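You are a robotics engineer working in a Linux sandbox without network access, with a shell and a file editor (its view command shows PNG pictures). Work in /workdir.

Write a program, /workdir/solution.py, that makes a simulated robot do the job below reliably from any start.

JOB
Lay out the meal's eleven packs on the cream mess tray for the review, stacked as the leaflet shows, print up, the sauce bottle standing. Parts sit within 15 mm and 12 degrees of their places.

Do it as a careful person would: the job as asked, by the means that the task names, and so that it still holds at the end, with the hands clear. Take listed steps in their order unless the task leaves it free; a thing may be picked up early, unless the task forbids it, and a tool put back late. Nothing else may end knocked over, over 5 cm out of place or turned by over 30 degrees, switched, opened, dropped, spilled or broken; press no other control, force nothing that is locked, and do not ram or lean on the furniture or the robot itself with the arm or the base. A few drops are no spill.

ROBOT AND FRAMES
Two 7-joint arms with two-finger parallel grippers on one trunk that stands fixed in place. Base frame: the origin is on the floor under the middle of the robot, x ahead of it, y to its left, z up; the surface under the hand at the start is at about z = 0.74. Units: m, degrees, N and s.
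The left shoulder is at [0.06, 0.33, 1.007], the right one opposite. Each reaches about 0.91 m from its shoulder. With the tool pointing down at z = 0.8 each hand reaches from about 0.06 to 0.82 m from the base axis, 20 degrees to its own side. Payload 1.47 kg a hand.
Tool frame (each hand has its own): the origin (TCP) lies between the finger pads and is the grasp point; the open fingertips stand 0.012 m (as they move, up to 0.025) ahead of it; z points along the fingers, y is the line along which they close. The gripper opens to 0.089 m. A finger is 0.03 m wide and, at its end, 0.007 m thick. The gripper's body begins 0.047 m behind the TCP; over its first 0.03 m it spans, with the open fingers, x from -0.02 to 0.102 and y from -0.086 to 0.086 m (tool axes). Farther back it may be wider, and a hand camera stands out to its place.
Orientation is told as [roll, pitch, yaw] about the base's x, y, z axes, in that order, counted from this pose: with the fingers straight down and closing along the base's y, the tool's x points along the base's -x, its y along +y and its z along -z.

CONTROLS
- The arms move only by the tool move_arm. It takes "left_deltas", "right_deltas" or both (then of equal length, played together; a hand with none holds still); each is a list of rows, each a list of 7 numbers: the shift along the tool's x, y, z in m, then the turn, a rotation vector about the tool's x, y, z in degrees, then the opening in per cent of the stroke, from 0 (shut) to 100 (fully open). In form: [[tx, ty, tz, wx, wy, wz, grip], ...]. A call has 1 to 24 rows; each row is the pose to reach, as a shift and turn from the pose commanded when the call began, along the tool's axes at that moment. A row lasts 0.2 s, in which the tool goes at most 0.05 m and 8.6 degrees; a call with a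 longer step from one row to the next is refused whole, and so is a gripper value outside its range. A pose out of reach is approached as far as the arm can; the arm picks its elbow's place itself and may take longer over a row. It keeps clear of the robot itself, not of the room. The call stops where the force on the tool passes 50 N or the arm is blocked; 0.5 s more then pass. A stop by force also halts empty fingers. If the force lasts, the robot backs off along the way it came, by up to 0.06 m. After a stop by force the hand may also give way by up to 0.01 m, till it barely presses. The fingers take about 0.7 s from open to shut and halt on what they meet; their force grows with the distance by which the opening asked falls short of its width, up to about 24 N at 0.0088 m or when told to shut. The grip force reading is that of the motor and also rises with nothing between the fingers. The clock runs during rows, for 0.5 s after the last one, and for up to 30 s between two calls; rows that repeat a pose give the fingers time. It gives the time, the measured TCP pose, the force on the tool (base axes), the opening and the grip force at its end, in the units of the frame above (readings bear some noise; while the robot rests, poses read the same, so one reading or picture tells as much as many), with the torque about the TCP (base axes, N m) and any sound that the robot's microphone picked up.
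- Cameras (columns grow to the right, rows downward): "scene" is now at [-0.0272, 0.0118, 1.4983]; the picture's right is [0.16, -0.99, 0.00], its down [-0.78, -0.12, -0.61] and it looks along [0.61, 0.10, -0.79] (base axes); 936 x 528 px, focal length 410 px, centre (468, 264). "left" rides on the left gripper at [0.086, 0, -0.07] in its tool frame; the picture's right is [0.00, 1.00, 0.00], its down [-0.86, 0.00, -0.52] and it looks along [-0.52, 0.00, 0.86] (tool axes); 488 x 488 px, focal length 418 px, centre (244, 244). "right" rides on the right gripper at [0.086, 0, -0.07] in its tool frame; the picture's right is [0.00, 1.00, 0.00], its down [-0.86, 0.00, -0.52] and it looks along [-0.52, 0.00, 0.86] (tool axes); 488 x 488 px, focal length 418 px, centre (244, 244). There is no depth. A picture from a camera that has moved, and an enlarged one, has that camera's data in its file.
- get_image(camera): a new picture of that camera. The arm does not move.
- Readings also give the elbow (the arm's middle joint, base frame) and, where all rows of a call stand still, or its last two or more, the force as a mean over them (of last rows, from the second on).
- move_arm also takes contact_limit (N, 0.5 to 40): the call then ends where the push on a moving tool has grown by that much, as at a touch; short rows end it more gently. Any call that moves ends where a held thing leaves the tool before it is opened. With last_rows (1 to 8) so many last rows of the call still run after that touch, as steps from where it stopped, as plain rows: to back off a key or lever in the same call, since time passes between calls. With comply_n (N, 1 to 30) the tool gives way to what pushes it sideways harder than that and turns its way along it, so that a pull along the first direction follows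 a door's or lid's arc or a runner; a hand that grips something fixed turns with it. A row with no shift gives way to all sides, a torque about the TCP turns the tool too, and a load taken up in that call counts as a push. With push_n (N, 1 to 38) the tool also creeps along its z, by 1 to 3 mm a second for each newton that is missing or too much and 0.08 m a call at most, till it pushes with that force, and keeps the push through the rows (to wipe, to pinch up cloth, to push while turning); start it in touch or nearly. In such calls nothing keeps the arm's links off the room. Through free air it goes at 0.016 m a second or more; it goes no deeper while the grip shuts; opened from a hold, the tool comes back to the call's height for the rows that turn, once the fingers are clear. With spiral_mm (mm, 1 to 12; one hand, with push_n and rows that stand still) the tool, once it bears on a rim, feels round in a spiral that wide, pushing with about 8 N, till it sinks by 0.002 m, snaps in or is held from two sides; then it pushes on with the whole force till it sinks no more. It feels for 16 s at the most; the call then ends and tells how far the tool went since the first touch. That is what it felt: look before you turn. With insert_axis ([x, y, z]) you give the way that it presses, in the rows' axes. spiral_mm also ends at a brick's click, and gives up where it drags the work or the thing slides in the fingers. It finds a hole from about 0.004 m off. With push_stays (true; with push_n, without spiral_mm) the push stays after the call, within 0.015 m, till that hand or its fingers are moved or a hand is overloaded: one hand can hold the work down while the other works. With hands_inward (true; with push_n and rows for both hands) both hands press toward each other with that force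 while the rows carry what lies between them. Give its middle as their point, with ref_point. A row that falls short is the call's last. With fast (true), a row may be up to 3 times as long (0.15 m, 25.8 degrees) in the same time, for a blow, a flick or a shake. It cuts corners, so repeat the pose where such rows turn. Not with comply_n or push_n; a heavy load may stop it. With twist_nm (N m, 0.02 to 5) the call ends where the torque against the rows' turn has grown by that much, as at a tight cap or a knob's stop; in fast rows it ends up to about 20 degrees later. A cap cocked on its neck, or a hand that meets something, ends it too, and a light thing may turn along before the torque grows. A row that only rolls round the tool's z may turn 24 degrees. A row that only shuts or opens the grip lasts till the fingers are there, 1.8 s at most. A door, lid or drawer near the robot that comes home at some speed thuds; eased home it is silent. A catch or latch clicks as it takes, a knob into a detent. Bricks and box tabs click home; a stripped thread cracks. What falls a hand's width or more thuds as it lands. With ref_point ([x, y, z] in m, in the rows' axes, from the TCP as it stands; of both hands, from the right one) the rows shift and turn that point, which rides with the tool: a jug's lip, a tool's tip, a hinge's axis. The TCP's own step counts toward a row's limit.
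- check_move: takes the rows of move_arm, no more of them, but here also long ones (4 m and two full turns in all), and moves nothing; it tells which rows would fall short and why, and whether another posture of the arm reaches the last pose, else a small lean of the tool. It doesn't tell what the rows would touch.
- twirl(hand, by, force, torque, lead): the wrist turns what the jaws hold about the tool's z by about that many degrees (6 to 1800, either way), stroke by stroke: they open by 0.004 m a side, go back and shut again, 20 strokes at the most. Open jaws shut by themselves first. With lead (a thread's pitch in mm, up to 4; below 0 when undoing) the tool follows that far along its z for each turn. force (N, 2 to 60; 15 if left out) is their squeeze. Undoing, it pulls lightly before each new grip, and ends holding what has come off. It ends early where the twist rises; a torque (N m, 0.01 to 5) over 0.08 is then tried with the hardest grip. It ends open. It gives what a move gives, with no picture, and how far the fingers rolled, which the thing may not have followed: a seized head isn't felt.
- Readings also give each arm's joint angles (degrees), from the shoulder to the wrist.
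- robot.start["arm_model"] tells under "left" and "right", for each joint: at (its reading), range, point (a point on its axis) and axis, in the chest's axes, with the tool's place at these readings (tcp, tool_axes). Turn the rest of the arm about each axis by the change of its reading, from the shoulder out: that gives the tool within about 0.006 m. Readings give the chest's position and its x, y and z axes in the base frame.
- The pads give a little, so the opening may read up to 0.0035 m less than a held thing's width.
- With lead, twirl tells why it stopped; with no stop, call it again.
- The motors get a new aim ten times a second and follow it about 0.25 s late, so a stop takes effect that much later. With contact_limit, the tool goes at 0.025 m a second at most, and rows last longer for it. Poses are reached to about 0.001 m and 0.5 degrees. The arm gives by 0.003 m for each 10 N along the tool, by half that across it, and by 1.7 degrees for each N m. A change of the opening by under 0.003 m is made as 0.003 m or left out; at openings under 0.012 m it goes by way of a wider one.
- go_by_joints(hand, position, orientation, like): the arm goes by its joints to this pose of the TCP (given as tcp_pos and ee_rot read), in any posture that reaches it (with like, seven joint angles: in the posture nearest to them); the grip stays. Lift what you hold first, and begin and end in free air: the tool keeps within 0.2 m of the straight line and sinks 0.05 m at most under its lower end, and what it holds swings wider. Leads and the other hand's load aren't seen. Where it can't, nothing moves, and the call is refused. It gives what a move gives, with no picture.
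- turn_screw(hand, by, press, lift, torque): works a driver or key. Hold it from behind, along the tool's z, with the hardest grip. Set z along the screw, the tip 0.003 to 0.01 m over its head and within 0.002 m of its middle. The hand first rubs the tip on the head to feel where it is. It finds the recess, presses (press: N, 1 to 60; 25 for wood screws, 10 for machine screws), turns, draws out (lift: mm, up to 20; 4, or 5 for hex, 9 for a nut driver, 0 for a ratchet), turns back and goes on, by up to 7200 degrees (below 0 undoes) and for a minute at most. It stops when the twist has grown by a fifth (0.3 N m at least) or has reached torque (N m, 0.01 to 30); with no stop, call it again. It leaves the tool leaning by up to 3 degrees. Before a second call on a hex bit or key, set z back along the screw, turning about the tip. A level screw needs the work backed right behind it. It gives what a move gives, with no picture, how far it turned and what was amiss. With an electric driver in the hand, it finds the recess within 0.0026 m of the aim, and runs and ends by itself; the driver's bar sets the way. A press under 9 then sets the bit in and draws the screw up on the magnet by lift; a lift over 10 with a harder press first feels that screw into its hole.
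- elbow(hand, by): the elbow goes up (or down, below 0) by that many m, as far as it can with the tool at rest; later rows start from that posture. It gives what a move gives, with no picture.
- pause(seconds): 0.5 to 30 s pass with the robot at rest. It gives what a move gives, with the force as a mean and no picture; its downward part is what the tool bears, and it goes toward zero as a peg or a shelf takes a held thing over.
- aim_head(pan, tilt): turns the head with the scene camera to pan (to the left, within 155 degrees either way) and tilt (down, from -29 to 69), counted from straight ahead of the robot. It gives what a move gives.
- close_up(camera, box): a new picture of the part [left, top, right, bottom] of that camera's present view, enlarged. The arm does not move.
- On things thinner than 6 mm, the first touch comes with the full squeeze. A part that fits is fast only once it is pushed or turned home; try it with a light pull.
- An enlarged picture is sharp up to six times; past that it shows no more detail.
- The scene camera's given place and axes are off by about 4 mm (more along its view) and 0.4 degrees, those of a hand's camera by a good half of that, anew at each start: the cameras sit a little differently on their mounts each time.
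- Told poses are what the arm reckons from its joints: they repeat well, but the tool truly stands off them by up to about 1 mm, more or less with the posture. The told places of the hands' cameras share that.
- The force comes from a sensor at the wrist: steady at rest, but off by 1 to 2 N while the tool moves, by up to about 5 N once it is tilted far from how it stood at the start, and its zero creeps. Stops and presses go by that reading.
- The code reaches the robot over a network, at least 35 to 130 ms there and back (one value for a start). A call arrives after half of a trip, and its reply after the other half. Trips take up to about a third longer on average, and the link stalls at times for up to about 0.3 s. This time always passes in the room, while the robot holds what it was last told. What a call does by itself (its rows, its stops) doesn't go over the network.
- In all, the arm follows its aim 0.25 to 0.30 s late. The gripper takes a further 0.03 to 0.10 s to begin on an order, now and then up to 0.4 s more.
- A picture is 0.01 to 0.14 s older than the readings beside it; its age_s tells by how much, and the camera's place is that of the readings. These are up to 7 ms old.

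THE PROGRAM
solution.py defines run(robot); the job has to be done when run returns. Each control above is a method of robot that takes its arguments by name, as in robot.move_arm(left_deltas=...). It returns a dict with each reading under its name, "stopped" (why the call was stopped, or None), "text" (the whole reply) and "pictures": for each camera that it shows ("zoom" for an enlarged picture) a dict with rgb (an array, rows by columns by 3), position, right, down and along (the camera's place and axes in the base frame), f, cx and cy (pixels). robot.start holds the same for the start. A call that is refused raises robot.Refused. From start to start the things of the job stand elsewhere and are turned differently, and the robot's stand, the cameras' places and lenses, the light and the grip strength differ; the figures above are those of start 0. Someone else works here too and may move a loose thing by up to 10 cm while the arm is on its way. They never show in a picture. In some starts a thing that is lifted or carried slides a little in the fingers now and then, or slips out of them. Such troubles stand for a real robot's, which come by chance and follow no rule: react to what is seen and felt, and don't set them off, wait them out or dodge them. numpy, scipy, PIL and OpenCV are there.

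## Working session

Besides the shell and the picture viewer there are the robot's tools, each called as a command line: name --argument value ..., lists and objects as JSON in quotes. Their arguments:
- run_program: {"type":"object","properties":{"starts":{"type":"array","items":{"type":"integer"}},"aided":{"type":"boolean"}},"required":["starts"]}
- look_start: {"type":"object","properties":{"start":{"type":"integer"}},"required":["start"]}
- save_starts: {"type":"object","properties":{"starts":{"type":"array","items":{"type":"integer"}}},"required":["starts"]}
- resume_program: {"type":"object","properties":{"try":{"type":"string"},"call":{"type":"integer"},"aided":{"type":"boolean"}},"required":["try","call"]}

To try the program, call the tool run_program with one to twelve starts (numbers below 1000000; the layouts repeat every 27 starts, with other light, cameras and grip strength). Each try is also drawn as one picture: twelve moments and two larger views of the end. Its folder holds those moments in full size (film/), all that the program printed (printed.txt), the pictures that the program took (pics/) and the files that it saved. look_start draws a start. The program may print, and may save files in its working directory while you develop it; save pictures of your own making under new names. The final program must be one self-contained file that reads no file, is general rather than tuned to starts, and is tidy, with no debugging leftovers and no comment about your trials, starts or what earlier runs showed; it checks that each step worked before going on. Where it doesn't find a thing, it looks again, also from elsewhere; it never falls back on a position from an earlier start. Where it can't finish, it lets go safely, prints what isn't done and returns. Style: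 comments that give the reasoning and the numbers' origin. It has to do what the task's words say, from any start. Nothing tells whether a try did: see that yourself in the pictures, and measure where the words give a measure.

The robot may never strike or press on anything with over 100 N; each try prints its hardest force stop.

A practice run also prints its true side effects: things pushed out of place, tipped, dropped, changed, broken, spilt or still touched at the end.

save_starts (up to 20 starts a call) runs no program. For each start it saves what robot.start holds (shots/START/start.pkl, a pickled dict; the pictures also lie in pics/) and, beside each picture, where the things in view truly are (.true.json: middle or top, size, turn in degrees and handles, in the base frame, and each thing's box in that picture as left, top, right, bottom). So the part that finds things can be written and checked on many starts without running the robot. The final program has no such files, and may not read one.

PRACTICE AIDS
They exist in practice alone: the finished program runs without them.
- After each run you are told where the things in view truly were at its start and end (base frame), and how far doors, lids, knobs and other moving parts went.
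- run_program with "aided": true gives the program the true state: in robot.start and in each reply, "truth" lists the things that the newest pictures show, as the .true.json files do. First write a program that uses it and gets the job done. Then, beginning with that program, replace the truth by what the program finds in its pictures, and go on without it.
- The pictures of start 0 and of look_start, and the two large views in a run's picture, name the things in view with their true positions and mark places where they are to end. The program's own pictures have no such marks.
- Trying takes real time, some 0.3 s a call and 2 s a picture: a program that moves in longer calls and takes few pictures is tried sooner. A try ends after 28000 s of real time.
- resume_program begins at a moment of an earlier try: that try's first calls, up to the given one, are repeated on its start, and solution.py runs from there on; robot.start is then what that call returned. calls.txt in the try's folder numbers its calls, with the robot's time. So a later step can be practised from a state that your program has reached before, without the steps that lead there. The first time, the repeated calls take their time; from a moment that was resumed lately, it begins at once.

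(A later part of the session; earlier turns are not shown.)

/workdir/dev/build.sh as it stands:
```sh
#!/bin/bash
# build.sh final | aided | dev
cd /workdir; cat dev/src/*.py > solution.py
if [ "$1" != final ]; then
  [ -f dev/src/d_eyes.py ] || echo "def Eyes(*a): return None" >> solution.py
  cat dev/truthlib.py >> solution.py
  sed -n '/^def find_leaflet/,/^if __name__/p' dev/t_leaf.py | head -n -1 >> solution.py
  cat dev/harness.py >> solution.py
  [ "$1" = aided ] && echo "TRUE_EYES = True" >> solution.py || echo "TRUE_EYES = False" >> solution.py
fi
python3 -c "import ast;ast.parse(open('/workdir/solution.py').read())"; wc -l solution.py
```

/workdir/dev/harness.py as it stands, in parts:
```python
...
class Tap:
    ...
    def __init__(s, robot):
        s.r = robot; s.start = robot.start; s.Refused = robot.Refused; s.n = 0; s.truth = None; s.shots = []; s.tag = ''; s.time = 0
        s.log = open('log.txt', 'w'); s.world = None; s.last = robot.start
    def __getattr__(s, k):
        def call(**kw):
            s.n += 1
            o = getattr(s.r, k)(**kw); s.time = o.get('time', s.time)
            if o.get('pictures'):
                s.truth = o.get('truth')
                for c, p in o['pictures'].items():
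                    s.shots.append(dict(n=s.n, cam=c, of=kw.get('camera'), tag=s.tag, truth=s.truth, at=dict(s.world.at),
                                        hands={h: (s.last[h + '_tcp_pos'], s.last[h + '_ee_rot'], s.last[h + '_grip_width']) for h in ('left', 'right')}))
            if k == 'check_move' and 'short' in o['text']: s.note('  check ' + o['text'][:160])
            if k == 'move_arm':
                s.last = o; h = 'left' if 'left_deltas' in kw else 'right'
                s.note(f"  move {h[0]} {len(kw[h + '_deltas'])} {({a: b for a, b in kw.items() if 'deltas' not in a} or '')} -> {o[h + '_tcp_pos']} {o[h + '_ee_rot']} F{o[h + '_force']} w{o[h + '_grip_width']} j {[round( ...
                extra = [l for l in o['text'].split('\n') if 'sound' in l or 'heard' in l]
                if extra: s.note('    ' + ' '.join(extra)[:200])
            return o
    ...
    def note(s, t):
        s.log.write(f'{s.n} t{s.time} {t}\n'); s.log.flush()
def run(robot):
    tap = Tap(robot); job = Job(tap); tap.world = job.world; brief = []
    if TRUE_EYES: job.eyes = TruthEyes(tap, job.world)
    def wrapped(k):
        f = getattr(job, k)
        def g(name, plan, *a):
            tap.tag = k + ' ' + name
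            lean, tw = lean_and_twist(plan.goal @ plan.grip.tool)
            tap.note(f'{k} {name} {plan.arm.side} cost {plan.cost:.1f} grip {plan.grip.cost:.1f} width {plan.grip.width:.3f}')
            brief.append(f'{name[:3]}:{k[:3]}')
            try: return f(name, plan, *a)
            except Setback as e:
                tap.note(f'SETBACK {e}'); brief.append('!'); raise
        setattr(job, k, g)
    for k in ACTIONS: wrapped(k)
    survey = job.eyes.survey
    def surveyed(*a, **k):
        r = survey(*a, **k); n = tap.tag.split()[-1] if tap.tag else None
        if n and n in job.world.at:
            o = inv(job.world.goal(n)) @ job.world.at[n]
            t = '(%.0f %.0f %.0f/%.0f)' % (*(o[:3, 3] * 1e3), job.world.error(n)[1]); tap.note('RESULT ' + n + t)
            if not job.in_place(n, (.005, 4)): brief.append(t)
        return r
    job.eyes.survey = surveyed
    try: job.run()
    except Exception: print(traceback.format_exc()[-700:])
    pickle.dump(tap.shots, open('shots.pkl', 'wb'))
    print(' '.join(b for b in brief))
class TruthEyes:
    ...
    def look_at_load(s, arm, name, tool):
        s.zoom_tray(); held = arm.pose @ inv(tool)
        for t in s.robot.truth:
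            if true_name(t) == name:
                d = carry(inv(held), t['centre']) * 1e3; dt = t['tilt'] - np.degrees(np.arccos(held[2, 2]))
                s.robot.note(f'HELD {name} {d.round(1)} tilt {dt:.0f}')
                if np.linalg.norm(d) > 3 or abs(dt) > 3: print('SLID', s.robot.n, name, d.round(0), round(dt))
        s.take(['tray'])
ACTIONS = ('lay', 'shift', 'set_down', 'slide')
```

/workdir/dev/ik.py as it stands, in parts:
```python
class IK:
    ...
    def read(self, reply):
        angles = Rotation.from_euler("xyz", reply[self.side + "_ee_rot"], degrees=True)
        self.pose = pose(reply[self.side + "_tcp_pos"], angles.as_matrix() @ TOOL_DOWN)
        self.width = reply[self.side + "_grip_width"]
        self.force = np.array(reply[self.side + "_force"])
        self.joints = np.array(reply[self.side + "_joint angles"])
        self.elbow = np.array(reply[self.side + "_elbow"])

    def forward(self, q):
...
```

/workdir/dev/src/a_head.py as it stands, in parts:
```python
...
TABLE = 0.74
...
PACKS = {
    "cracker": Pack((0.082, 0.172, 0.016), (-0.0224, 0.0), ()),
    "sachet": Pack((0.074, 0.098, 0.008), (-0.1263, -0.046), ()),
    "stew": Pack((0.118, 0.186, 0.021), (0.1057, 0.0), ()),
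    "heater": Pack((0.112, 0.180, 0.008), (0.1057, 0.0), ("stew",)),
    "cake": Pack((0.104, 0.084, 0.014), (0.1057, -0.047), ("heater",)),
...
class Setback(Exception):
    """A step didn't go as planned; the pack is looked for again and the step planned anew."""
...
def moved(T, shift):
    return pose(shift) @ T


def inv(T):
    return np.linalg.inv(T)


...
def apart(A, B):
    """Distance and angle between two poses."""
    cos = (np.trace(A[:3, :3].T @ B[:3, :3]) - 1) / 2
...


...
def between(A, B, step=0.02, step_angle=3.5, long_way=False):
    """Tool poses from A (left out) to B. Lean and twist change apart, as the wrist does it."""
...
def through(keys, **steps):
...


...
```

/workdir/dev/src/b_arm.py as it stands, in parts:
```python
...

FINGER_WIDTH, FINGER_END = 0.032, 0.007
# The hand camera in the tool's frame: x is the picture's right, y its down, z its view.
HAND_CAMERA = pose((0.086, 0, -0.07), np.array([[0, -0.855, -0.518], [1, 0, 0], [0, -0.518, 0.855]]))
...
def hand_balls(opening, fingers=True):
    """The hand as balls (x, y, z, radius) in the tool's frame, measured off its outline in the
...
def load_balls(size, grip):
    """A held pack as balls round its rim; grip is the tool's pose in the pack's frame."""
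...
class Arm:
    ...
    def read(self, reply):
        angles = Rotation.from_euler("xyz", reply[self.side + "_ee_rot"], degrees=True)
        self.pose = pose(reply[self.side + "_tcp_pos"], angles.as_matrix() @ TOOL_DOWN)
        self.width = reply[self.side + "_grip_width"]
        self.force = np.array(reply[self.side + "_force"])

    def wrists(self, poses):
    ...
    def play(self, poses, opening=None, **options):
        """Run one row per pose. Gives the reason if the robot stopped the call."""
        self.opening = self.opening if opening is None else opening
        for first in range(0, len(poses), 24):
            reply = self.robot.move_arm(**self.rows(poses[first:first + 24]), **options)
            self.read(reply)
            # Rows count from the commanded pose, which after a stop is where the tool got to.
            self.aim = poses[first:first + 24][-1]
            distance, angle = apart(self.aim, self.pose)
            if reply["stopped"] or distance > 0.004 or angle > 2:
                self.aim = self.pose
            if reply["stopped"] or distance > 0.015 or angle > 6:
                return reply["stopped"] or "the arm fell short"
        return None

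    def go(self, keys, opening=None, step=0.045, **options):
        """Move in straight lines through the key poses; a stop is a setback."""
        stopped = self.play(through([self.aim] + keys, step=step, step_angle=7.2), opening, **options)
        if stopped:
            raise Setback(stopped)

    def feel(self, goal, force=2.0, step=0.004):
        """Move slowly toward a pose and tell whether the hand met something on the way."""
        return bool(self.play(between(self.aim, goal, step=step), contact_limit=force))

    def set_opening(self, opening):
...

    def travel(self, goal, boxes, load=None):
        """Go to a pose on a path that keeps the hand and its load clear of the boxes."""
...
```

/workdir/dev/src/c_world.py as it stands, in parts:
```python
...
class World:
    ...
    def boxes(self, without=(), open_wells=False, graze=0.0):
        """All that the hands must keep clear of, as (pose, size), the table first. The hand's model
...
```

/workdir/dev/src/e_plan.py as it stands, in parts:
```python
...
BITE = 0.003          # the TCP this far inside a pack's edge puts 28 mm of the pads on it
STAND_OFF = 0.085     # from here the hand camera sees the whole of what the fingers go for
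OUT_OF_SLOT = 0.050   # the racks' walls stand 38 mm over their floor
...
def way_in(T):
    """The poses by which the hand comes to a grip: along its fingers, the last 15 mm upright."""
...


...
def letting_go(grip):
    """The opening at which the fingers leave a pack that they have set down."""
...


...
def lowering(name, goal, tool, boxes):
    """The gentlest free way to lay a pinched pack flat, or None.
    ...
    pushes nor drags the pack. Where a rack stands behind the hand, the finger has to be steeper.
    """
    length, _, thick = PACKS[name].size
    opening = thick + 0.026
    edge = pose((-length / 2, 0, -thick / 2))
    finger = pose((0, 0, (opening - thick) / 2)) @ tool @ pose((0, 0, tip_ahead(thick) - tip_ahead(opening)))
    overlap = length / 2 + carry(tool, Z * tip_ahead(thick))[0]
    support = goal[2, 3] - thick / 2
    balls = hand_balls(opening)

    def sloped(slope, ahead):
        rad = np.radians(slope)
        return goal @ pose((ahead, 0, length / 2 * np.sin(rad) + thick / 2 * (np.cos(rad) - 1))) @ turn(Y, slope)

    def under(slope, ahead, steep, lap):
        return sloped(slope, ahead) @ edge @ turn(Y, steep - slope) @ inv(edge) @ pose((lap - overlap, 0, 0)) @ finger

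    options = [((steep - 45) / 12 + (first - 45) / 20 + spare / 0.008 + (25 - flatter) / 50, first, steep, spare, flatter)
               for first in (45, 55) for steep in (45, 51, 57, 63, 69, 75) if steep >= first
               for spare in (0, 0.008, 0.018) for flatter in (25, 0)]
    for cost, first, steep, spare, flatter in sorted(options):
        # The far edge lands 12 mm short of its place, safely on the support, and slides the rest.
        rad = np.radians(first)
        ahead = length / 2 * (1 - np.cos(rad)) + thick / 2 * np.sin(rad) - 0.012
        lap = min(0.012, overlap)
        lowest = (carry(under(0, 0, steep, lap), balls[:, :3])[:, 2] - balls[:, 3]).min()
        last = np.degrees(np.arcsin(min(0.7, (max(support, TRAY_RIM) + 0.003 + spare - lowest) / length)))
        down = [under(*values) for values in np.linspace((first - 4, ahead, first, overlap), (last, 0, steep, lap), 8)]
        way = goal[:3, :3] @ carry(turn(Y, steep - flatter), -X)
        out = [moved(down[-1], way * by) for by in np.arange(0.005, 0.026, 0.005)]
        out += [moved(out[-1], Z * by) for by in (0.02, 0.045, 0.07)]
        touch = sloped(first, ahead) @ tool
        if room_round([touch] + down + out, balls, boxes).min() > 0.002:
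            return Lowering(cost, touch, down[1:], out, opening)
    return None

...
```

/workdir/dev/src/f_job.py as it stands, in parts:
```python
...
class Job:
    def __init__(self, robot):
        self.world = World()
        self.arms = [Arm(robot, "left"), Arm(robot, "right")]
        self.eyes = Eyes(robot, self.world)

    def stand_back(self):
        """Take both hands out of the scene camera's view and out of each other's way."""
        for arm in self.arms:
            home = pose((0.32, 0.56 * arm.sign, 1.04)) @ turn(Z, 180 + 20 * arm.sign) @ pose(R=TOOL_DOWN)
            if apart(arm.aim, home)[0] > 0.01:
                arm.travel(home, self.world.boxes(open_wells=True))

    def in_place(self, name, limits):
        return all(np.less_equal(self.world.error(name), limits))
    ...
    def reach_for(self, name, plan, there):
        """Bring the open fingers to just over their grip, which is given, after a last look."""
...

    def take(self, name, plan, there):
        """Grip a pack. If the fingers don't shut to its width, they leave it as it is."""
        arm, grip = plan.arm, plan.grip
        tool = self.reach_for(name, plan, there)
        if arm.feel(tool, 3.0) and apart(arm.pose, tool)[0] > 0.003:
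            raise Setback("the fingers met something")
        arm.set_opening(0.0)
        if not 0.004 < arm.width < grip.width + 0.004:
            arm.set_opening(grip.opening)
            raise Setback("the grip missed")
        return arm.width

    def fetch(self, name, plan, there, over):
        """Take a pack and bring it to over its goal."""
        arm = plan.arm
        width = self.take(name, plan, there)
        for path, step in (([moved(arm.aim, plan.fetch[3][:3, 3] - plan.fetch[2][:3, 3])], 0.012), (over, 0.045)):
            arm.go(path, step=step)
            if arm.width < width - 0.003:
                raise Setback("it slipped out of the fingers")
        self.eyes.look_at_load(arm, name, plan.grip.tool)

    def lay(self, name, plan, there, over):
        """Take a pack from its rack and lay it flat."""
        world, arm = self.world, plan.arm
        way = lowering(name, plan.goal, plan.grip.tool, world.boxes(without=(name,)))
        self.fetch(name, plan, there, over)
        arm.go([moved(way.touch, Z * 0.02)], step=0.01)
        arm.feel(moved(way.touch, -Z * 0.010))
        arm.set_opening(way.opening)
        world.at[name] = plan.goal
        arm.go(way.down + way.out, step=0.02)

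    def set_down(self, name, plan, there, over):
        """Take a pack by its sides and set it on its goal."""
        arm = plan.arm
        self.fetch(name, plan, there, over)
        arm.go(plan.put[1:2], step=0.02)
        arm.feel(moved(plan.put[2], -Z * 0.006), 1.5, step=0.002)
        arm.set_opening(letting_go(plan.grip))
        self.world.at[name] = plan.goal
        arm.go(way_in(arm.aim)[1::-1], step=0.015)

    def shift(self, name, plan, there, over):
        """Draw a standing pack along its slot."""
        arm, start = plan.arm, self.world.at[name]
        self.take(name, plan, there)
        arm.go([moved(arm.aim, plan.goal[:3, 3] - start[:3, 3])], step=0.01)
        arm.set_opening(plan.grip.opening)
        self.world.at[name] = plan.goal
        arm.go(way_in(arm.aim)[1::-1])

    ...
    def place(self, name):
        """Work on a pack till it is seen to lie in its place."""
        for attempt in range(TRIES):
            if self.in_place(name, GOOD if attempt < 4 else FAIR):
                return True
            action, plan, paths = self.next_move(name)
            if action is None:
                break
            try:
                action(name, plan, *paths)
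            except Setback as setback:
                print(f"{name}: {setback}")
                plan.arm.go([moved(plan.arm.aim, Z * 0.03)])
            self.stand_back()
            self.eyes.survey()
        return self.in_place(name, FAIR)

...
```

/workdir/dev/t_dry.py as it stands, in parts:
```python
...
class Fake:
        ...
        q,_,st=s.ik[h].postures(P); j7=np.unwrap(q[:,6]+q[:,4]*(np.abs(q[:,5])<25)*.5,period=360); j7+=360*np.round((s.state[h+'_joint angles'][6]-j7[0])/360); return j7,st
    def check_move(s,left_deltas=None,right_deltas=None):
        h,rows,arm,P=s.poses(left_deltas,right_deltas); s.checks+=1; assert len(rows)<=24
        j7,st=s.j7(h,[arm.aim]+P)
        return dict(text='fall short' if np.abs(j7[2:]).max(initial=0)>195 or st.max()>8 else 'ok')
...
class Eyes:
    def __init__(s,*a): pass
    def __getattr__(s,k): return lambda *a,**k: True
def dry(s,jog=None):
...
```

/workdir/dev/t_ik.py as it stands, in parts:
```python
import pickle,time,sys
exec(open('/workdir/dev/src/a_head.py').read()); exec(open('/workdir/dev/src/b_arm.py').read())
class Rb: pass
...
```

```bash
cd /workdir; python3 - <<'E'
s=open('dev/src/e_plan.py').read()
s=s.replace("STAND_OFF = 0.085     # from here the hand camera sees the whole of what the fingers go for","STAND_OFF = 0.060     # the last look: the fingertips are still above even the bottle's cap")
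s=s.replace('''        # The far edge lands 12 mm short of its place, safely on the support, and slides the rest.
        rad = np.radians(first)
        ahead = length / 2 * (1 - np.cos(rad)) + thick / 2 * np.sin(rad) - 0.012
''','''        # The far edge lands 12 mm short of its place, safely on the support, and slides the rest.
        rad = np.radians(first)
        ahead = length / 2 * (1 - np.cos(rad)) * (-1 if skids else 1) + thick / 2 * np.sin(rad) - 0.012
''')
s=s.replace("(last, 0, steep, lap), 8)]","(last, -0.011 * skids, steep, lap), 8)]")
s=s.replace('''    balls = hand_balls(opening)

    def sloped''','''    balls = hand_balls(opening)
    # A plump pouch skids off the finger and stops just beyond its tip. In a well the far wall
    # catches it; on top of the stack the fingertip has to stay over the place of its near edge.
    skids = name in ("cake", "raisins")

    def sloped''')
open('dev/src/e_plan.py','w').write(s)

s=open('dev/src/b_arm.py').read()
s=s.replace('''        self.force = np.array(reply[self.side + "_force"])
''','''        self.elbow = np.array(reply[self.side + "_elbow"])
''')
a=s.index('    def go(self'); b=s.index('    def feel(')
s=s[:a]+'''    def raise_elbow(self):
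        """The elbow drifts sideways over many moves, which costs reach and room."""
        try:
            self.read(self.robot.elbow(hand=self.side, by=0.2))
        except self.robot.Refused:
            pass

    def go(self, keys, opening=None, step=0.045, **options):
        """Move in straight lines through the key poses; a stop is a setback."""
        stopped = self.play(through([self.aim] + keys, step=step, step_angle=7.2), opening, **options)
        if stopped == SHORT and apart(self.aim, keys[-1])[0] < 0.08:
            self.raise_elbow()
            stopped = self.play(between(self.aim, keys[-1], step=0.01), **options)
        if stopped:
            raise Setback(stopped)

'''+s[b:]
s=s.replace('return reply["stopped"] or "the arm fell short"','return reply["stopped"] or SHORT').replace("distance > 0.015 or angle > 6","distance > 0.008 or angle > 4")
s=s.replace('FINGER_WIDTH, FINGER_END = 0.032, 0.007\n','FINGER_WIDTH = 0.032\nSHORT = "the arm fell short"\n')
open('dev/src/b_arm.py','w').write(s)

s=open('dev/src/f_job.py').read()
s=s.replace('''                arm.travel(home, self.world.boxes(open_wells=True))
''','''                arm.travel(home, self.world.boxes(open_wells=True))
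                arm.raise_elbow()
''')
a=s.index('    def take(self'); b=s.index('    def shift(')
s=s[:a]+'''    def take(self, name, plan, there):
        """Grip a pack. If the fingers don't shut to its width, they leave it as it is."""
        arm, grip = plan.arm, plan.grip
        tool = self.reach_for(name, plan, there)
        if arm.feel(tool, 3.0) and apart(arm.pose, tool)[0] > 0.003:
            raise Setback("the fingers met something")
        arm.set_opening(0.0)
        if not 0.004 < arm.width < grip.width + 0.004:
            arm.set_opening(grip.opening)
            raise Setback("the grip missed")
        self.taken = arm.aim

    def fetch(self, name, plan, there, over):
        """Take a pack and bring it to over its goal. Gives the goal and the tool's pose in the
        pack's frame as they are then: the tray may have been moved, and the pack may have slid."""
        world, arm, tray = self.world, plan.arm, self.world.at["tray"]
        self.take(name, plan, there)
        width = arm.width
        for path, step in (([moved(arm.aim, plan.fetch[3][:3, 3] - plan.fetch[2][:3, 3])], 0.012), (over, 0.045)):
            arm.go(path, step=step)
            if arm.width < width - 0.003:
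                raise Setback("it slipped out of the fingers")
        on_tray = apart(plan.goal, world.goal(name))[0] < 0.02
        tool = self.eyes.look_at_load(arm, name, plan.grip.tool)
        return world.at["tray"] @ inv(tray) @ plan.goal if on_tray else plan.goal, tool

    def come_over(self, name, arm, tool, goal):
        """Bring the held pack the last bit of the way; a longer way needs a path of its own."""
        if apart(arm.aim, goal)[0] > 0.05:
            arm.travel(goal, self.world.boxes(without=(name,)), load_balls(PACKS[name].size, tool))
        else:
            arm.go([goal], step=0.015)

    def lay(self, name, plan, there, over):
        """Take a pack from its rack and lay it flat."""
        world, arm = self.world, plan.arm
        goal, tool = self.fetch(name, plan, there, over)
        way = lowering(name, goal, tool, world.boxes(without=(name,)))
        if way is None:
            raise Setback("no room to lay it down")
        self.come_over(name, arm, tool, moved(way.touch, Z * 0.02))
        arm.feel(moved(way.touch, -Z * 0.010))
        arm.set_opening(way.opening)
        world.at[name], self.taken = goal, None
        arm.go(way.down + way.out, step=0.02)

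    def set_down(self, name, plan, there, over):
        """Take a pack by its sides and set it on its goal."""
        arm = plan.arm
        goal, tool = self.fetch(name, plan, there, over)
        self.come_over(name, arm, tool, moved(goal @ tool, Z * 0.015))
        arm.feel(moved(goal @ tool, -Z * 0.006), 1.5, step=0.003)
        arm.set_opening(letting_go(plan.grip))
        self.world.at[name], self.taken = goal, None
        arm.go(way_in(arm.aim)[1::-1], step=0.015)

    def back_off(self, name, plan):
        """After a setback: put a pack that is still held back where it was, and get clear."""
        arm, taken, self.taken = plan.arm, self.taken, None
        if taken is not None and arm.width > 0.004:
            try:
                above = moved(taken, plan.fetch[3][:3, 3] - plan.fetch[2][:3, 3])
                if apart(arm.aim, taken)[0] > apart(above, taken)[0] + 0.003:
                    arm.travel(above, self.world.boxes(without=(name,)), load_balls(PACKS[name].size, plan.grip.tool))
                arm.feel(taken)
            except Setback:
                arm.feel(moved(arm.aim, Z * (TABLE + 0.02 - arm.aim[2, 3])))
            arm.set_opening(plan.grip.opening)
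        arm.play(through([arm.aim] + way_in(arm.aim)[1::-1]))

'''+s[b:]
s=s.replace("        self.world.at[name] = plan.goal\n        arm.go(way_in(arm.aim)[1::-1])","        self.world.at[name], self.taken = plan.goal, None\n        arm.go(way_in(arm.aim)[1::-1])")
s=s.replace("                plan.arm.go([moved(plan.arm.aim, Z * 0.03)])\n","                self.back_off(name, plan)\n")
s=s.replace("        self.eyes = Eyes(robot, self.world)\n","        self.eyes = Eyes(robot, self.world)\n        self.taken = None  # while a pack is held: the hand's pose where it was gripped\n")
open('dev/src/f_job.py','w').write(s)

s=open('dev/harness.py').read()
s=s.replace("        s.take(['tray'])\n","        s.take(['tray']); return tool\n")
s=s.replace("            o = getattr(s.r, k)(**kw); s.time","            t0 = time.time(); o = getattr(s.r, k)(**kw); s.spent[k] = s.spent.get(k, 0) + time.time() - t0; s.time")
s=s.replace("s.world = None;","s.world = None; s.spent = {}; s.t0 = time.time();")
s=s.replace("            if k == 'move_arm':","            if k == 'elbow': s.note('  ' + o['text'].split('\\n')[0][:80] + str(o[kw['hand'] + '_elbow']) + str(o[kw['hand'] + '_joint angles']))\n            if k == 'move_arm':")
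s=s.replace("    pickle.dump(tap.shots","    tap.note('SPENT %s total %.0f' % ({k: round(v) for k, v in tap.spent.items()}, time.time() - tap.t0))\n    pickle.dump(tap.shots")
open('dev/harness.py','w').write(s)
s=open('dev/t_dry.py').read()
s=s.replace("    def __getattr__(s,k): return","    def look_at_load(s,a,n,t): return t\n    def __getattr__(s,k): return").replace("    def check_move(","    def elbow(s,**k): return s.state\n    def check_move(")
open('dev/t_dry.py','w').write(s)
E
python3 dev/t_dry.py 9 19; dev/build.sh aided
```

```text
9 cr:l0.0 sa:l0.3 st:r3.3 he:r2.2 ca:r1.6 ra:r0.5 su:r0.0 ma:l0.6 mi:r0.3 ja:l0.9 bo:l0.4 131 29 19s
19 cr:l0.7 sa:l0.9 st:r0.3 he:r0.4 ca:r0.5 ra:r1.6 su:r0.2 ma:l4.1 mi:r0.3 ja:l2.0 bo:r1.4 134 36 14s
957 solution.py
```

run_program --starts '[9,19,5,8]' --aided true

```text
start 9: the program ran to its end; ended at 419 s after 257 calls; force stops 0; side effects: none; picture: runs/015_start9/film.png
truly, at the start (base frame, m): mess tray middle [0.618, 0.035, 0.749], turned -90.0 degrees; stew carton middle [0.632, -0.37, 0.809], turned -63.0 degrees; heater sleeve middle [0.61, -0.328, 0.806], turned -63.0 degrees; raisin pouch middle [0.618, -0.218, 0.802], turned -63.0 degrees; cake pouch middle [0.515, -0.271, 0.802], turned -63.0 degrees; sundries pack middle [0.589, -0.286, 0.798], turned -63.0 degrees; cracker pouch middle [0.495, 0.347, 0.791], turned -85.0 degrees; jam pouch middle [0.614, 0.447, 0.748], turned 7.0 degrees; mint roll middle [0.41, 0.2, 0.749], turned 85.0 degrees; orange drink sachet middle [0.499, 0.3, 0.787], turned -85.0 degrees; match box middle [0.722, 0.429, 0.748], turned -40.0 degrees; mini sauce bottle middle [0.67, 0.315, 0.772], turned 94.0 degrees; pouch rack middle [0.497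, 0.323, 0.764], turned -85.0 degrees; pouch rack middle [0.599, -0.307, 0.764], turned -63.0 degrees
truly, at the end (base frame, m): mess tray middle [0.618, 0.035, 0.749], turned -90.0 degrees; stew carton middle [0.618, -0.069, 0.753], turned 90.0 degrees; heater sleeve middle [0.618, -0.067, 0.768], turned 90.0 degrees; raisin pouch middle [0.663, -0.07, 0.779], turned -90.0 degrees; cake pouch middle [0.571, -0.07, 0.779], turned 90.0 degrees; sundries pack middle [0.616, -0.071, 0.792], turned -90.0 degrees; cracker pouch middle [0.617, 0.055, 0.751], turned -90.0 degrees; jam pouch middle [0.643, 0.058, 0.767], turned -90.0 degrees; mint roll middle [0.57, 0.058, 0.768], turned 90.0 degrees; orange drink sachet middle [0.572, 0.156, 0.747], turned 90.0 degrees; match box middle [0.573, 0.162, 0.759], turned -90.0 degrees; mini sauce bottle middle [0.681, 0.161, 0.775], turned 90.0 degrees; pouch rack middle [0.497, 0.323, 0.764], turned -85.0 degrees
cra:lay sac:lay ste:lay hea:lay cak:lay (-25 -2 0/0) cak:sli rai:lay (21 0 0/0) rai:sli sun:lay (-10 -1 0/0) sun:sli mat:set min:set jam:set bot:set

start 19: the program ran to its end; ended at 837 s after 1679 calls; force stops 0; side effects: none; picture: runs/015_start19/film.png
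truly, at the start (base frame, m): mess tray middle [0.61, -0.139, 0.749], turned -177.0 degrees; stew carton middle [0.678, -0.443, 0.809], turned -90.0 degrees; heater sleeve middle [0.678, -0.396, 0.806], turned -90.0 degrees; raisin pouch middle [0.735, -0.302, 0.802], turned -90.0 degrees; cake pouch middle [0.619, -0.303, 0.802], turned -90.0 degrees; sundries pack middle [0.678, -0.349, 0.798], turned -90.0 degrees; cracker pouch middle [0.742, 0.274, 0.791], turned -91.0 degrees; jam pouch middle [0.576, 0.294, 0.748], turned 84.0 degrees; mint roll middle [0.513, 0.039, 0.749], turned 157.0 degrees; orange drink sachet middle [0.741, 0.227, 0.787], turned -91.0 degrees; match box middle [0.896, 0.339, 0.748], turned -156.0 degrees; mini sauce bottle middle [0.728, 0.055, 0.772], turned 146.0 degrees; pouch rack middle [0.678, -0.373, 0.764], turned -90.0 degrees; pouch rack middle [0.742, 0.251, 0.764], turned -91.0 degrees
truly, at the end (base frame, m): mess tray middle [0.611, -0.139, 0.749], turned -177.0 degrees; stew carton middle [0.508, -0.144, 0.753], turned -177.0 degrees; heater sleeve middle [0.504, -0.145, 0.768], turned -177.0 degrees; raisin pouch middle [0.507, -0.192, 0.779], turned -177.0 degrees; cake pouch middle [0.503, -0.098, 0.779], turned -177.0 degrees; sundries pack middle [0.506, -0.144, 0.792], turned -176.0 degrees; cracker pouch middle [0.638, -0.139, 0.751], turned 3.0 degrees; jam pouch middle [0.635, -0.166, 0.767], turned 3.0 degrees; mint roll middle [0.631, -0.089, 0.768], turned -177.0 degrees; orange drink sachet middle [0.739, -0.086, 0.747], turned 3.0 degrees; match box middle [0.737, -0.087, 0.759], turned -177.0 degrees; mini sauce bottle middle [0.39, 0.06, 0.772], turned 120.0 degrees
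SLID 24 cracker [ 5. -2. -1.] 0
sachet: the arm fell short
SLID 61 sachet [ 5. -1.  0.] 0
SLID 80 stew [ 7.  1. -0.] 0
cake: the arm fell short
cake: the arm fell short
SLID 298 raisins [ 5.  1. -0.] 0
matches: the arm fell short
Not done: bottle
cra:lay (-6 1 0/0) sac:lay ! (-21 -313 40/90) sac:lay (-5 -0 0/0) ste:lay hea:lay cak:lay ! (-105 210 23/90) cak:lay ! (-108 212 23/90) cak:lay (21 0 0/0) cak:sli rai:shi (-121 117 23/90) rai:lay (21 -2 0/0) rai:sli sun:lay (-8 1 0/2) sun:sli mat:set ! (-185 -416 -11/21) mat:set min:set jam:set bot:set (335 -272 -3/0) bot:set (337 -272 -3/0) bot:set (337 -272 -3/0) bot:set (337 -272 -3/0) bot:set (336 -272 -3/0) bot:set (338 -272 -3/0) bot:set (336 -273 -3/0) bot:set (337 -272 -3/0)

start 5: the program ran to its end; ended at 420 s after 257 calls; force stops 0; side effects: none; picture: runs/015_start5/film.png
truly, at the start (base frame, m): mess tray middle [0.616, 0.008, 0.749], turned -176.0 degrees; stew carton middle [0.693, -0.393, 0.809], turned -75.0 degrees; heater sleeve middle [0.68, -0.348, 0.806], turned -75.0 degrees; raisin pouch middle [0.711, -0.242, 0.802], turned -75.0 degrees; cake pouch middle [0.599, -0.273, 0.802], turned -75.0 degrees; sundries pack middle [0.668, -0.303, 0.798], turned -75.0 degrees; cracker pouch middle [0.725, 0.266, 0.791], turned -88.0 degrees; jam pouch middle [0.747, 0.358, 0.748], turned -29.0 degrees; mint roll middle [0.556, 0.321, 0.749], turned 114.0 degrees; orange drink sachet middle [0.727, 0.219, 0.787], turned -88.0 degrees; match box middle [0.893, 0.379, 0.748], turned -13.0 degrees; mini sauce bottle middle [0.857, 0.444, 0.772], turned -25.0 degrees
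truly, at the end (base frame, m): mess tray middle [0.616, 0.008, 0.749], turned -176.0 degrees; stew carton middle [0.508, 0.001, 0.753], turned -176.0 degrees; heater sleeve middle [0.507, -0.002, 0.768], turned -176.0 degrees; raisin pouch middle [0.514, -0.046, 0.779], turned -176.0 degrees; cake pouch middle [0.509, 0.047, 0.779], turned -176.0 degrees; sundries pack middle [0.505, -0.002, 0.792], turned -176.0 degrees; cracker pouch middle [0.642, 0.01, 0.751], turned 4.0 degrees; jam pouch middle [0.64, -0.018, 0.767], turned -175.0 degrees; mint roll middle [0.634, 0.057, 0.768], turned -176.0 degrees; orange drink sachet middle [0.735, 0.063, 0.747], turned 4.0 degrees; match box middle [0.739, 0.063, 0.759], turned 4.0 degrees; mini sauce bottle middle [0.746, -0.046, 0.775], turned -56.0 degrees
SLID 175 matches [11.  6.  1.] 1
cra:lay sac:lay ste:lay hea:lay (6 2 0/0) cak:lay (25 -0 0/0) cak:sli rai:lay (25 1 0/0) rai:sli sun:lay (6 2 0/0) mat:set (315 -158 -11/87) mat:set min:set jam:set bot:set

start 8: the program ran to its end; ended at 782 s after 491 calls; force stops 0; side effects: none; picture: runs/015_start8/film.png
truly, at the start (base frame, m): mess tray middle [0.607, -0.05, 0.749], turned -1.0 degrees; stew carton middle [0.612, -0.384, 0.809], turned -76.0 degrees; heater sleeve middle [0.6, -0.339, 0.806], turned -76.0 degrees; raisin pouch middle [0.634, -0.233, 0.802], turned -76.0 degrees; cake pouch middle [0.521, -0.262, 0.802], turned -76.0 degrees; sundries pack middle [0.589, -0.293, 0.798], turned -76.0 degrees; cracker pouch middle [0.702, 0.228, 0.791], turned -62.0 degrees; jam pouch middle [0.478, 0.228, 0.748], turned -102.0 degrees; mint roll middle [0.886, 0.148, 0.749], turned -132.0 degrees; orange drink sachet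 middle [0.725, 0.187, 0.787], turned -62.0 degrees; match box middle [0.663, 0.348, 0.748], turned 144.0 degrees; mini sauce bottle middle [0.775, 0.394, 0.772], turned -147.0 degrees; pouch rack middle [0.595, -0.316, 0.764], turned -76.0 degrees; pouch rack middle [0.713, 0.208, 0.764], turned -62.0 degrees
truly, at the end (base frame, m): mess tray middle [0.607, -0.05, 0.749], turned -1.0 degrees; stew carton middle [0.713, -0.052, 0.753], turned 179.0 degrees; heater sleeve middle [0.712, -0.053, 0.768], turned 179.0 degrees; raisin pouch middle [0.714, -0.005, 0.779], turned 179.0 degrees; cake pouch middle [0.711, -0.099, 0.779], turned 179.0 degrees; sundries pack middle [0.716, -0.052, 0.792], turned 179.0 degrees; cracker pouch middle [0.591, -0.049, 0.751], turned -1.0 degrees; jam pouch middle [0.584, -0.023, 0.767], turned 179.0 degrees; mint roll middle [0.585, -0.099, 0.768], turned 179.0 degrees; orange drink sachet middle [0.725, 0.19, 0.787], turned 119.0 degrees; match box middle [0.481, -0.094, 0.751], turned 179.0 degrees; mini sauce bottle middle [0.482, 0.014, 0.775], turned 179.0 degrees
sachet: the arm fell short
sachet: the arm fell short
sachet: the arm fell short
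sachet: the arm fell short
sachet: the arm fell short
sachet: the arm fell short
sachet: the arm fell short
sachet: the arm fell short
Not done: sachet
mints: the fingers met something
SLID 419 mints [-7.  4.  0.] 0
MOVED 449 jam [ 0.037 -0.049  0.   ] on the way
jam: it has been moved
cra:lay (6 1 0/0) sac:lay ! (239 286 40/90) sac:lay ! (239 286 40/90) sac:lay ! (240 287 40/90) sac:lay ! (240 287 40/90) sac:lay ! (239 287 40/90) sac:lay ! (241 287 40/90) sac:lay ! (240 288 40/90) sac:lay ! (240 288 40/90) ste:lay hea:lay cak:lay (-12 -0 0/0) cak:sli rai:lay (-14 -0 0/1) rai:sli sun:lay (14 1 0/0) sun:sli mat:set (2 -0 -8/0) mat:set (0 -0 -8/0) mat:set (0 -0 -8/0) mat:set (1 -0 -8/0) min:set ! (297 253 -19/49) min:set (-203 247 -19/31) min:set jam:set ! (-74 200 -19/79) jam:set bot:set
```

```bash
cd /workdir; grep -h SPENT runs/015*/log.txt
```

```text
1679 t836.6 SPENT {'check_move': 2464, 'move_arm': 791, 'elbow': 35, 'aim_head': 1, 'get_image': 33, 'close_up': 105} total 3520
257 t420.1 SPENT {'check_move': 20, 'move_arm': 487, 'elbow': 23, 'aim_head': 2, 'get_image': 19, 'close_up': 67} total 624
491 t781.8 SPENT {'check_move': 51, 'move_arm': 908, 'elbow': 59, 'aim_head': 1, 'get_image': 36, 'close_up': 107} total 1173
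257 t418.6 SPENT {'check_move': 24, 'move_arm': 464, 'elbow': 19, 'aim_head': 1, 'get_image': 20, 'close_up': 64} total 608
```

```bash
cd /workdir
f(){ sed -E 's/ +/ /g; s/stopped in row/STOP/; s/would fall short//' | cut -c1-210; }
awk '$1>=31 && $1<=46' runs/015_start8/log.txt | f; echo; awk '$1>=33 && $1<=50' runs/015_start19/log.txt | f
```

```text
32 t49.1 RESULT cracker(6 1 0/0)
33 t49.1 lay sachet left cost 0.5 grip 0.0 width 0.008
34 t54.2 move l 16 -> [0.7249, 0.1887, 0.8818] [-0.2, 0.2, -151.8] F[-0.1, 0.2, 0.2] w0.0295 j [-38, 78, 56] 
36 t57.6 move l 4 {'contact_limit': 4} -> [0.7243, 0.1871, 0.837] [-0.2, 0.2, -151.8] F[0.0, 0.2, 0.2] w0.0295 j [-39, 73, 57] 
37 t59.0 move l 4 {'contact_limit': 3.0} -> [0.7246, 0.1874, 0.822] [-0.2, 0.2, -151.8] F[-0.4, 0.0, 0.4] w0.0295 j [-39, 71, 57] 
38 t60.4 move l 2 -> [0.7246, 0.1875, 0.8219] [-0.2, 0.2, -151.8] F[-0.4, 0.0, 0.2] w0.0072 j [-39, 71, 57] 
39 t61.9 move l 5 -> [0.7243, 0.1865, 0.8719] [-0.2, 0.2, -151.8] F[-0.1, 0.0, -0.3] w0.0072 j [-38, 77, 56] 
40 t66.7 move l 19 -> [0.4616, -0.0891, 0.9003] [44.5, 0.6, -91.6] F[0.5, -0.4, -0.7] w0.0072 j [-147, 125, 175] 
41 t67.5 time: 67.5[0.3459, 0.304, 0.9282][175.3, -109.0, -70.6, 124.0, -147.3, 124.7, 175.4]
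42 t69.5 move l 7 -> [0.4592, -0.0937, 0.8442] [44.8, 0.1, -91.5] F[0.3, -0.4, -0.8] w0.0072 j [-156, 122, 175] 
42 t69.5 SETBACK the arm fell short
44 t73.8 move l 18 -> [0.7238, 0.1871, 0.8742] [0.1, 0.3, -151.8] F[0.2, -0.1, 0.2] w0.0072 j [-99, 106, 66] 
45 t77.0 move l 13 {'contact_limit': 2.0} -> [0.724, 0.1883, 0.8229] [0.0, 0.4, -151.7] F[0.0, 0.1, -0.1] w0.0072 j [-103, 104, 67] 
46 t78.3 move l 2 -> [0.724, 0.1882, 0.823] [0.0, 0.4, -151.7] F[0.0, 0.0, 0.2] w0.0299 j [-103, 104, 67] 

33 t53.6 RESULT cracker(-6 1 0/0)
34 t53.6 lay sachet left cost 0.9 grip 0.0 width 0.008
35 t57.6 move l 15 -> [0.7409, 0.2271, 0.8808] [0.0, -0.2, 179.0] F[-0.2, 0.1, -0.7] w0.03 j [-37, 80, 22] 
37 t60.3 move l 4 {'contact_limit': 4} -> [0.7403, 0.2264, 0.8358] [0.1, -0.1, 178.9] F[-0.2, 0.0, 0.1] w0.03 j [-39, 75, 23] 
38 t61.7 move l 4 {'contact_limit': 3.0} -> [0.7405, 0.2261, 0.8209] [0.1, -0.1, 178.9] F[0.2, 0.0, 0.0] w0.03 j [-40, 73, 24] 
39 t63.1 move l 2 -> [0.7406, 0.2264, 0.8209] [0.0, -0.1, 178.9] F[0.0, 0.1, 0.1] w0.0073 j [-40, 73, 24] 
40 t64.7 move l 5 -> [0.74, 0.2263, 0.8711] [0.1, -0.1, 178.9] F[-0.1, 0.1, -0.4] w0.0073 j [-36, 78, 22] 
41 t69.6 move l 24 -> [0.7139, -0.0577, 0.9502] [40.5, 5.9, -94.0] F[-0.1, -0.1, -0.7] w0.0073 j [-116, 82, 155] 
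41 t69.6 SETBACK the arm fell short
43 t74.0 move l 19 -> [0.7395, 0.2271, 0.8707] [0.2, -0.1, 179.2] F[0.1, -0.1, -0.3] w0.0073 j [-84, 99, 31] 
44 t77.3 move l 13 {'contact_limit': 2.0} -> [0.74, 0.2272, 0.8274] [0.2, 0.0, 179.2] F[0.3, 0.2, 0.3] w0.0073 j [-86, 95, 33] STOP 13 (left hand): the force on the tool changed by as much as was asked; the com
45 t78.5 move l 2 -> [0.74, 0.2272, 0.8274] [0.2, 0.0, 179.2] F[0.2, -0.1, 0.2] w0.0304 j [-86, 95, 33] 
46 t79.9 move l 4 -> [0.7396, 0.2272, 0.8879] [0.2, 0.0, 179.2] F[0.2, 0.5, -0.1] w0.0304 j [-83, 100, 31] 
48 t83.6 move l 15 -> [0.3202, 0.5603, 1.0429] [-0.3, -0.1, -160.1] F[0.1, 0.1, -0.1] w0.0304 j [-60, 126, 40] 
49 t85.2 time: 85.2[-0.078, 0.414, 1.2571][18.3, -39.5, -43.9, 127.5, -26.6, 84.1, 4.5]
```

```bash
cd /workdir; f(){ sed -E 's/ +/ /g; s/stopped in row/STOP/; s/would fall short//' | cut -c1-210; }
grep -B4 "SETBACK" runs/015_start19/log.txt | sed -n '7,30p' | f; grep "check" runs/015_start19/log.txt | sed -E 's/.*\(row [0-9]+: ([^;]*);.*/\1/' | cut -c1-60 | sort | uniq -c | sort -rn | head -5;  grep -A12 -m1 "RESULT jam" runs/015_start19/log.txt | f | tail -7
```

```text
113 t191.9 move r 4 {'contact_limit': 3.0} -> [0.6191, -0.3029, 0.8512] [0.1, 0.2, -180.0] F[0.2, 0.0, 0.2] w0.0373 j [123, -86, -155] 
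114 t193.3 move r 2 -> [0.6191, -0.303, 0.8513] [0.1, 0.2, 180.0] F[0.2, 0.0, 0.2] w0.0119 j [123, -86, -155] 
115 t194.9 move r 5 -> [0.6188, -0.3026, 0.9015] [0.0, 0.2, -180.0] F[0.1, 0.2, -0.6] w0.0119 j [120, -95, -161] 
116 t196.0 move r 23 -> [0.6167, -0.3032, 0.9181] [0.1, 0.6, -180.0] F[0.0, 0.0, -0.9] w0.0119 j [126, -96, -165] 
116 t196.0 SETBACK the arm fell short
--
136 t218.0 move r 4 {'contact_limit': 3.0} -> [0.6173, -0.3009, 0.8524] [0.2, -0.4, 0.0] F[0.2, -0.3, 0.2] w0.0363 j [129, -83, 24] 
137 t219.2 move r 2 -> [0.6173, -0.3009, 0.8524] [0.2, -0.4, 0.0] F[0.0, -0.3, 0.2] w0.0119 j [129, -83, 24] 
138 t220.8 move r 5 -> [0.6169, -0.3015, 0.9024] [0.3, -0.4, 0.0] F[0.1, -0.3, -0.7] w0.0119 j [127, -91, 20] 
139 t221.6 move r 24 -> [0.6156, -0.301, 0.9244] [0.3, -0.9, 0.0] F[-0.2, -0.5, -0.4] w0.0119 j [125, -96, 17] 
139 t221.6 SETBACK the arm fell short
--
408 t418.2 move l 3 -> [0.8931, 0.3376, 0.8012] [0.0, 39.8, -155.9] F[0.1, -0.5, 0.1] w0.0353 j [-79, 43, 62] 
409 t422.1 move l 17 -> [0.718, -0.0541, 0.9013] [0.4, 39.8, -174.8] F[0.5, -0.6, -0.2] w0.0353 j [-123, 84, 76] 
410 t423.0 time: 423.0[0.3531, 0.301, 1.051][175.4, -81.5, -89.3, 74.6, -120.4, 82.6, 76.7]
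411 t423.8 move l 8 -> [0.7165, -0.0557, 0.8965] [0.3, 39.7, -174.9] F[0.0, -0.5, 0.2] w0.0353 j [-121, 82, 77] 
411 t423.8 SETBACK the arm fell short
    639 joint 1 at its end (1 is at the shoulder)
    407 joint 1, 7 at its end (1 is at the shoulder)
     45 joint 6 at its end (1 is at the shoulder)
     36 joint 6, 7 at its end (1 is at the shoulder)
     29 the arm is stretched
489 t522.7 check right hand : row 6, 7, 8, 9, 10, 11, 12, 13, 14, 15, 16, 17, 18, 19 (row 6: joint 1 at its end (1 is at the shoulder); short by 0.132 m and 12.0
490 t522.7 check right hand : row 15, 16, 17, 18, 19, 20, 21, 22, 23, 24 (row 15: joint 1 at its end (1 is at the shoulder); short by 0.044 m and 21.0 degrees; a
491 t522.7 check right hand : row 9, 10, 11, 12, 13, 14, 15, 16, 17, 18, 19, 20, 21, 22, 23, 24 (row 9: joint 1 at its end (1 is at the shoulder); short by 0.058
492 t522.7 check right hand : row 11, 12, 13, 14, 15, 16, 17, 18, 19, 20 (row 11: joint 1 at its end (1 is at the shoulder); short by 0.02 m and 1.0 degrees; ano
493 t522.7 check right hand : row 5, 6, 7, 8, 9, 10, 11, 12, 13, 14, 15, 16, 17, 18, 19, 22, 23, 24 (row 5: joint 1 at its end (1 is at the shoulder); short by 0
494 t522.7 check right hand : row 14, 15, 16, 17, 18, 19, 20, 21, 22, 23, 24 (row 14: joint 1 at its end (1 is at the shoulder); short by 0.017 m and 6.0 degrees
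495 t522.7 check right hand : row 9, 10, 11, 12, 13, 14, 15, 16, 17, 18, 19, 20, 22, 23, 24 (row 9: joint 1 at its end (1 is at the shoulder); short by 0.015 m a
```

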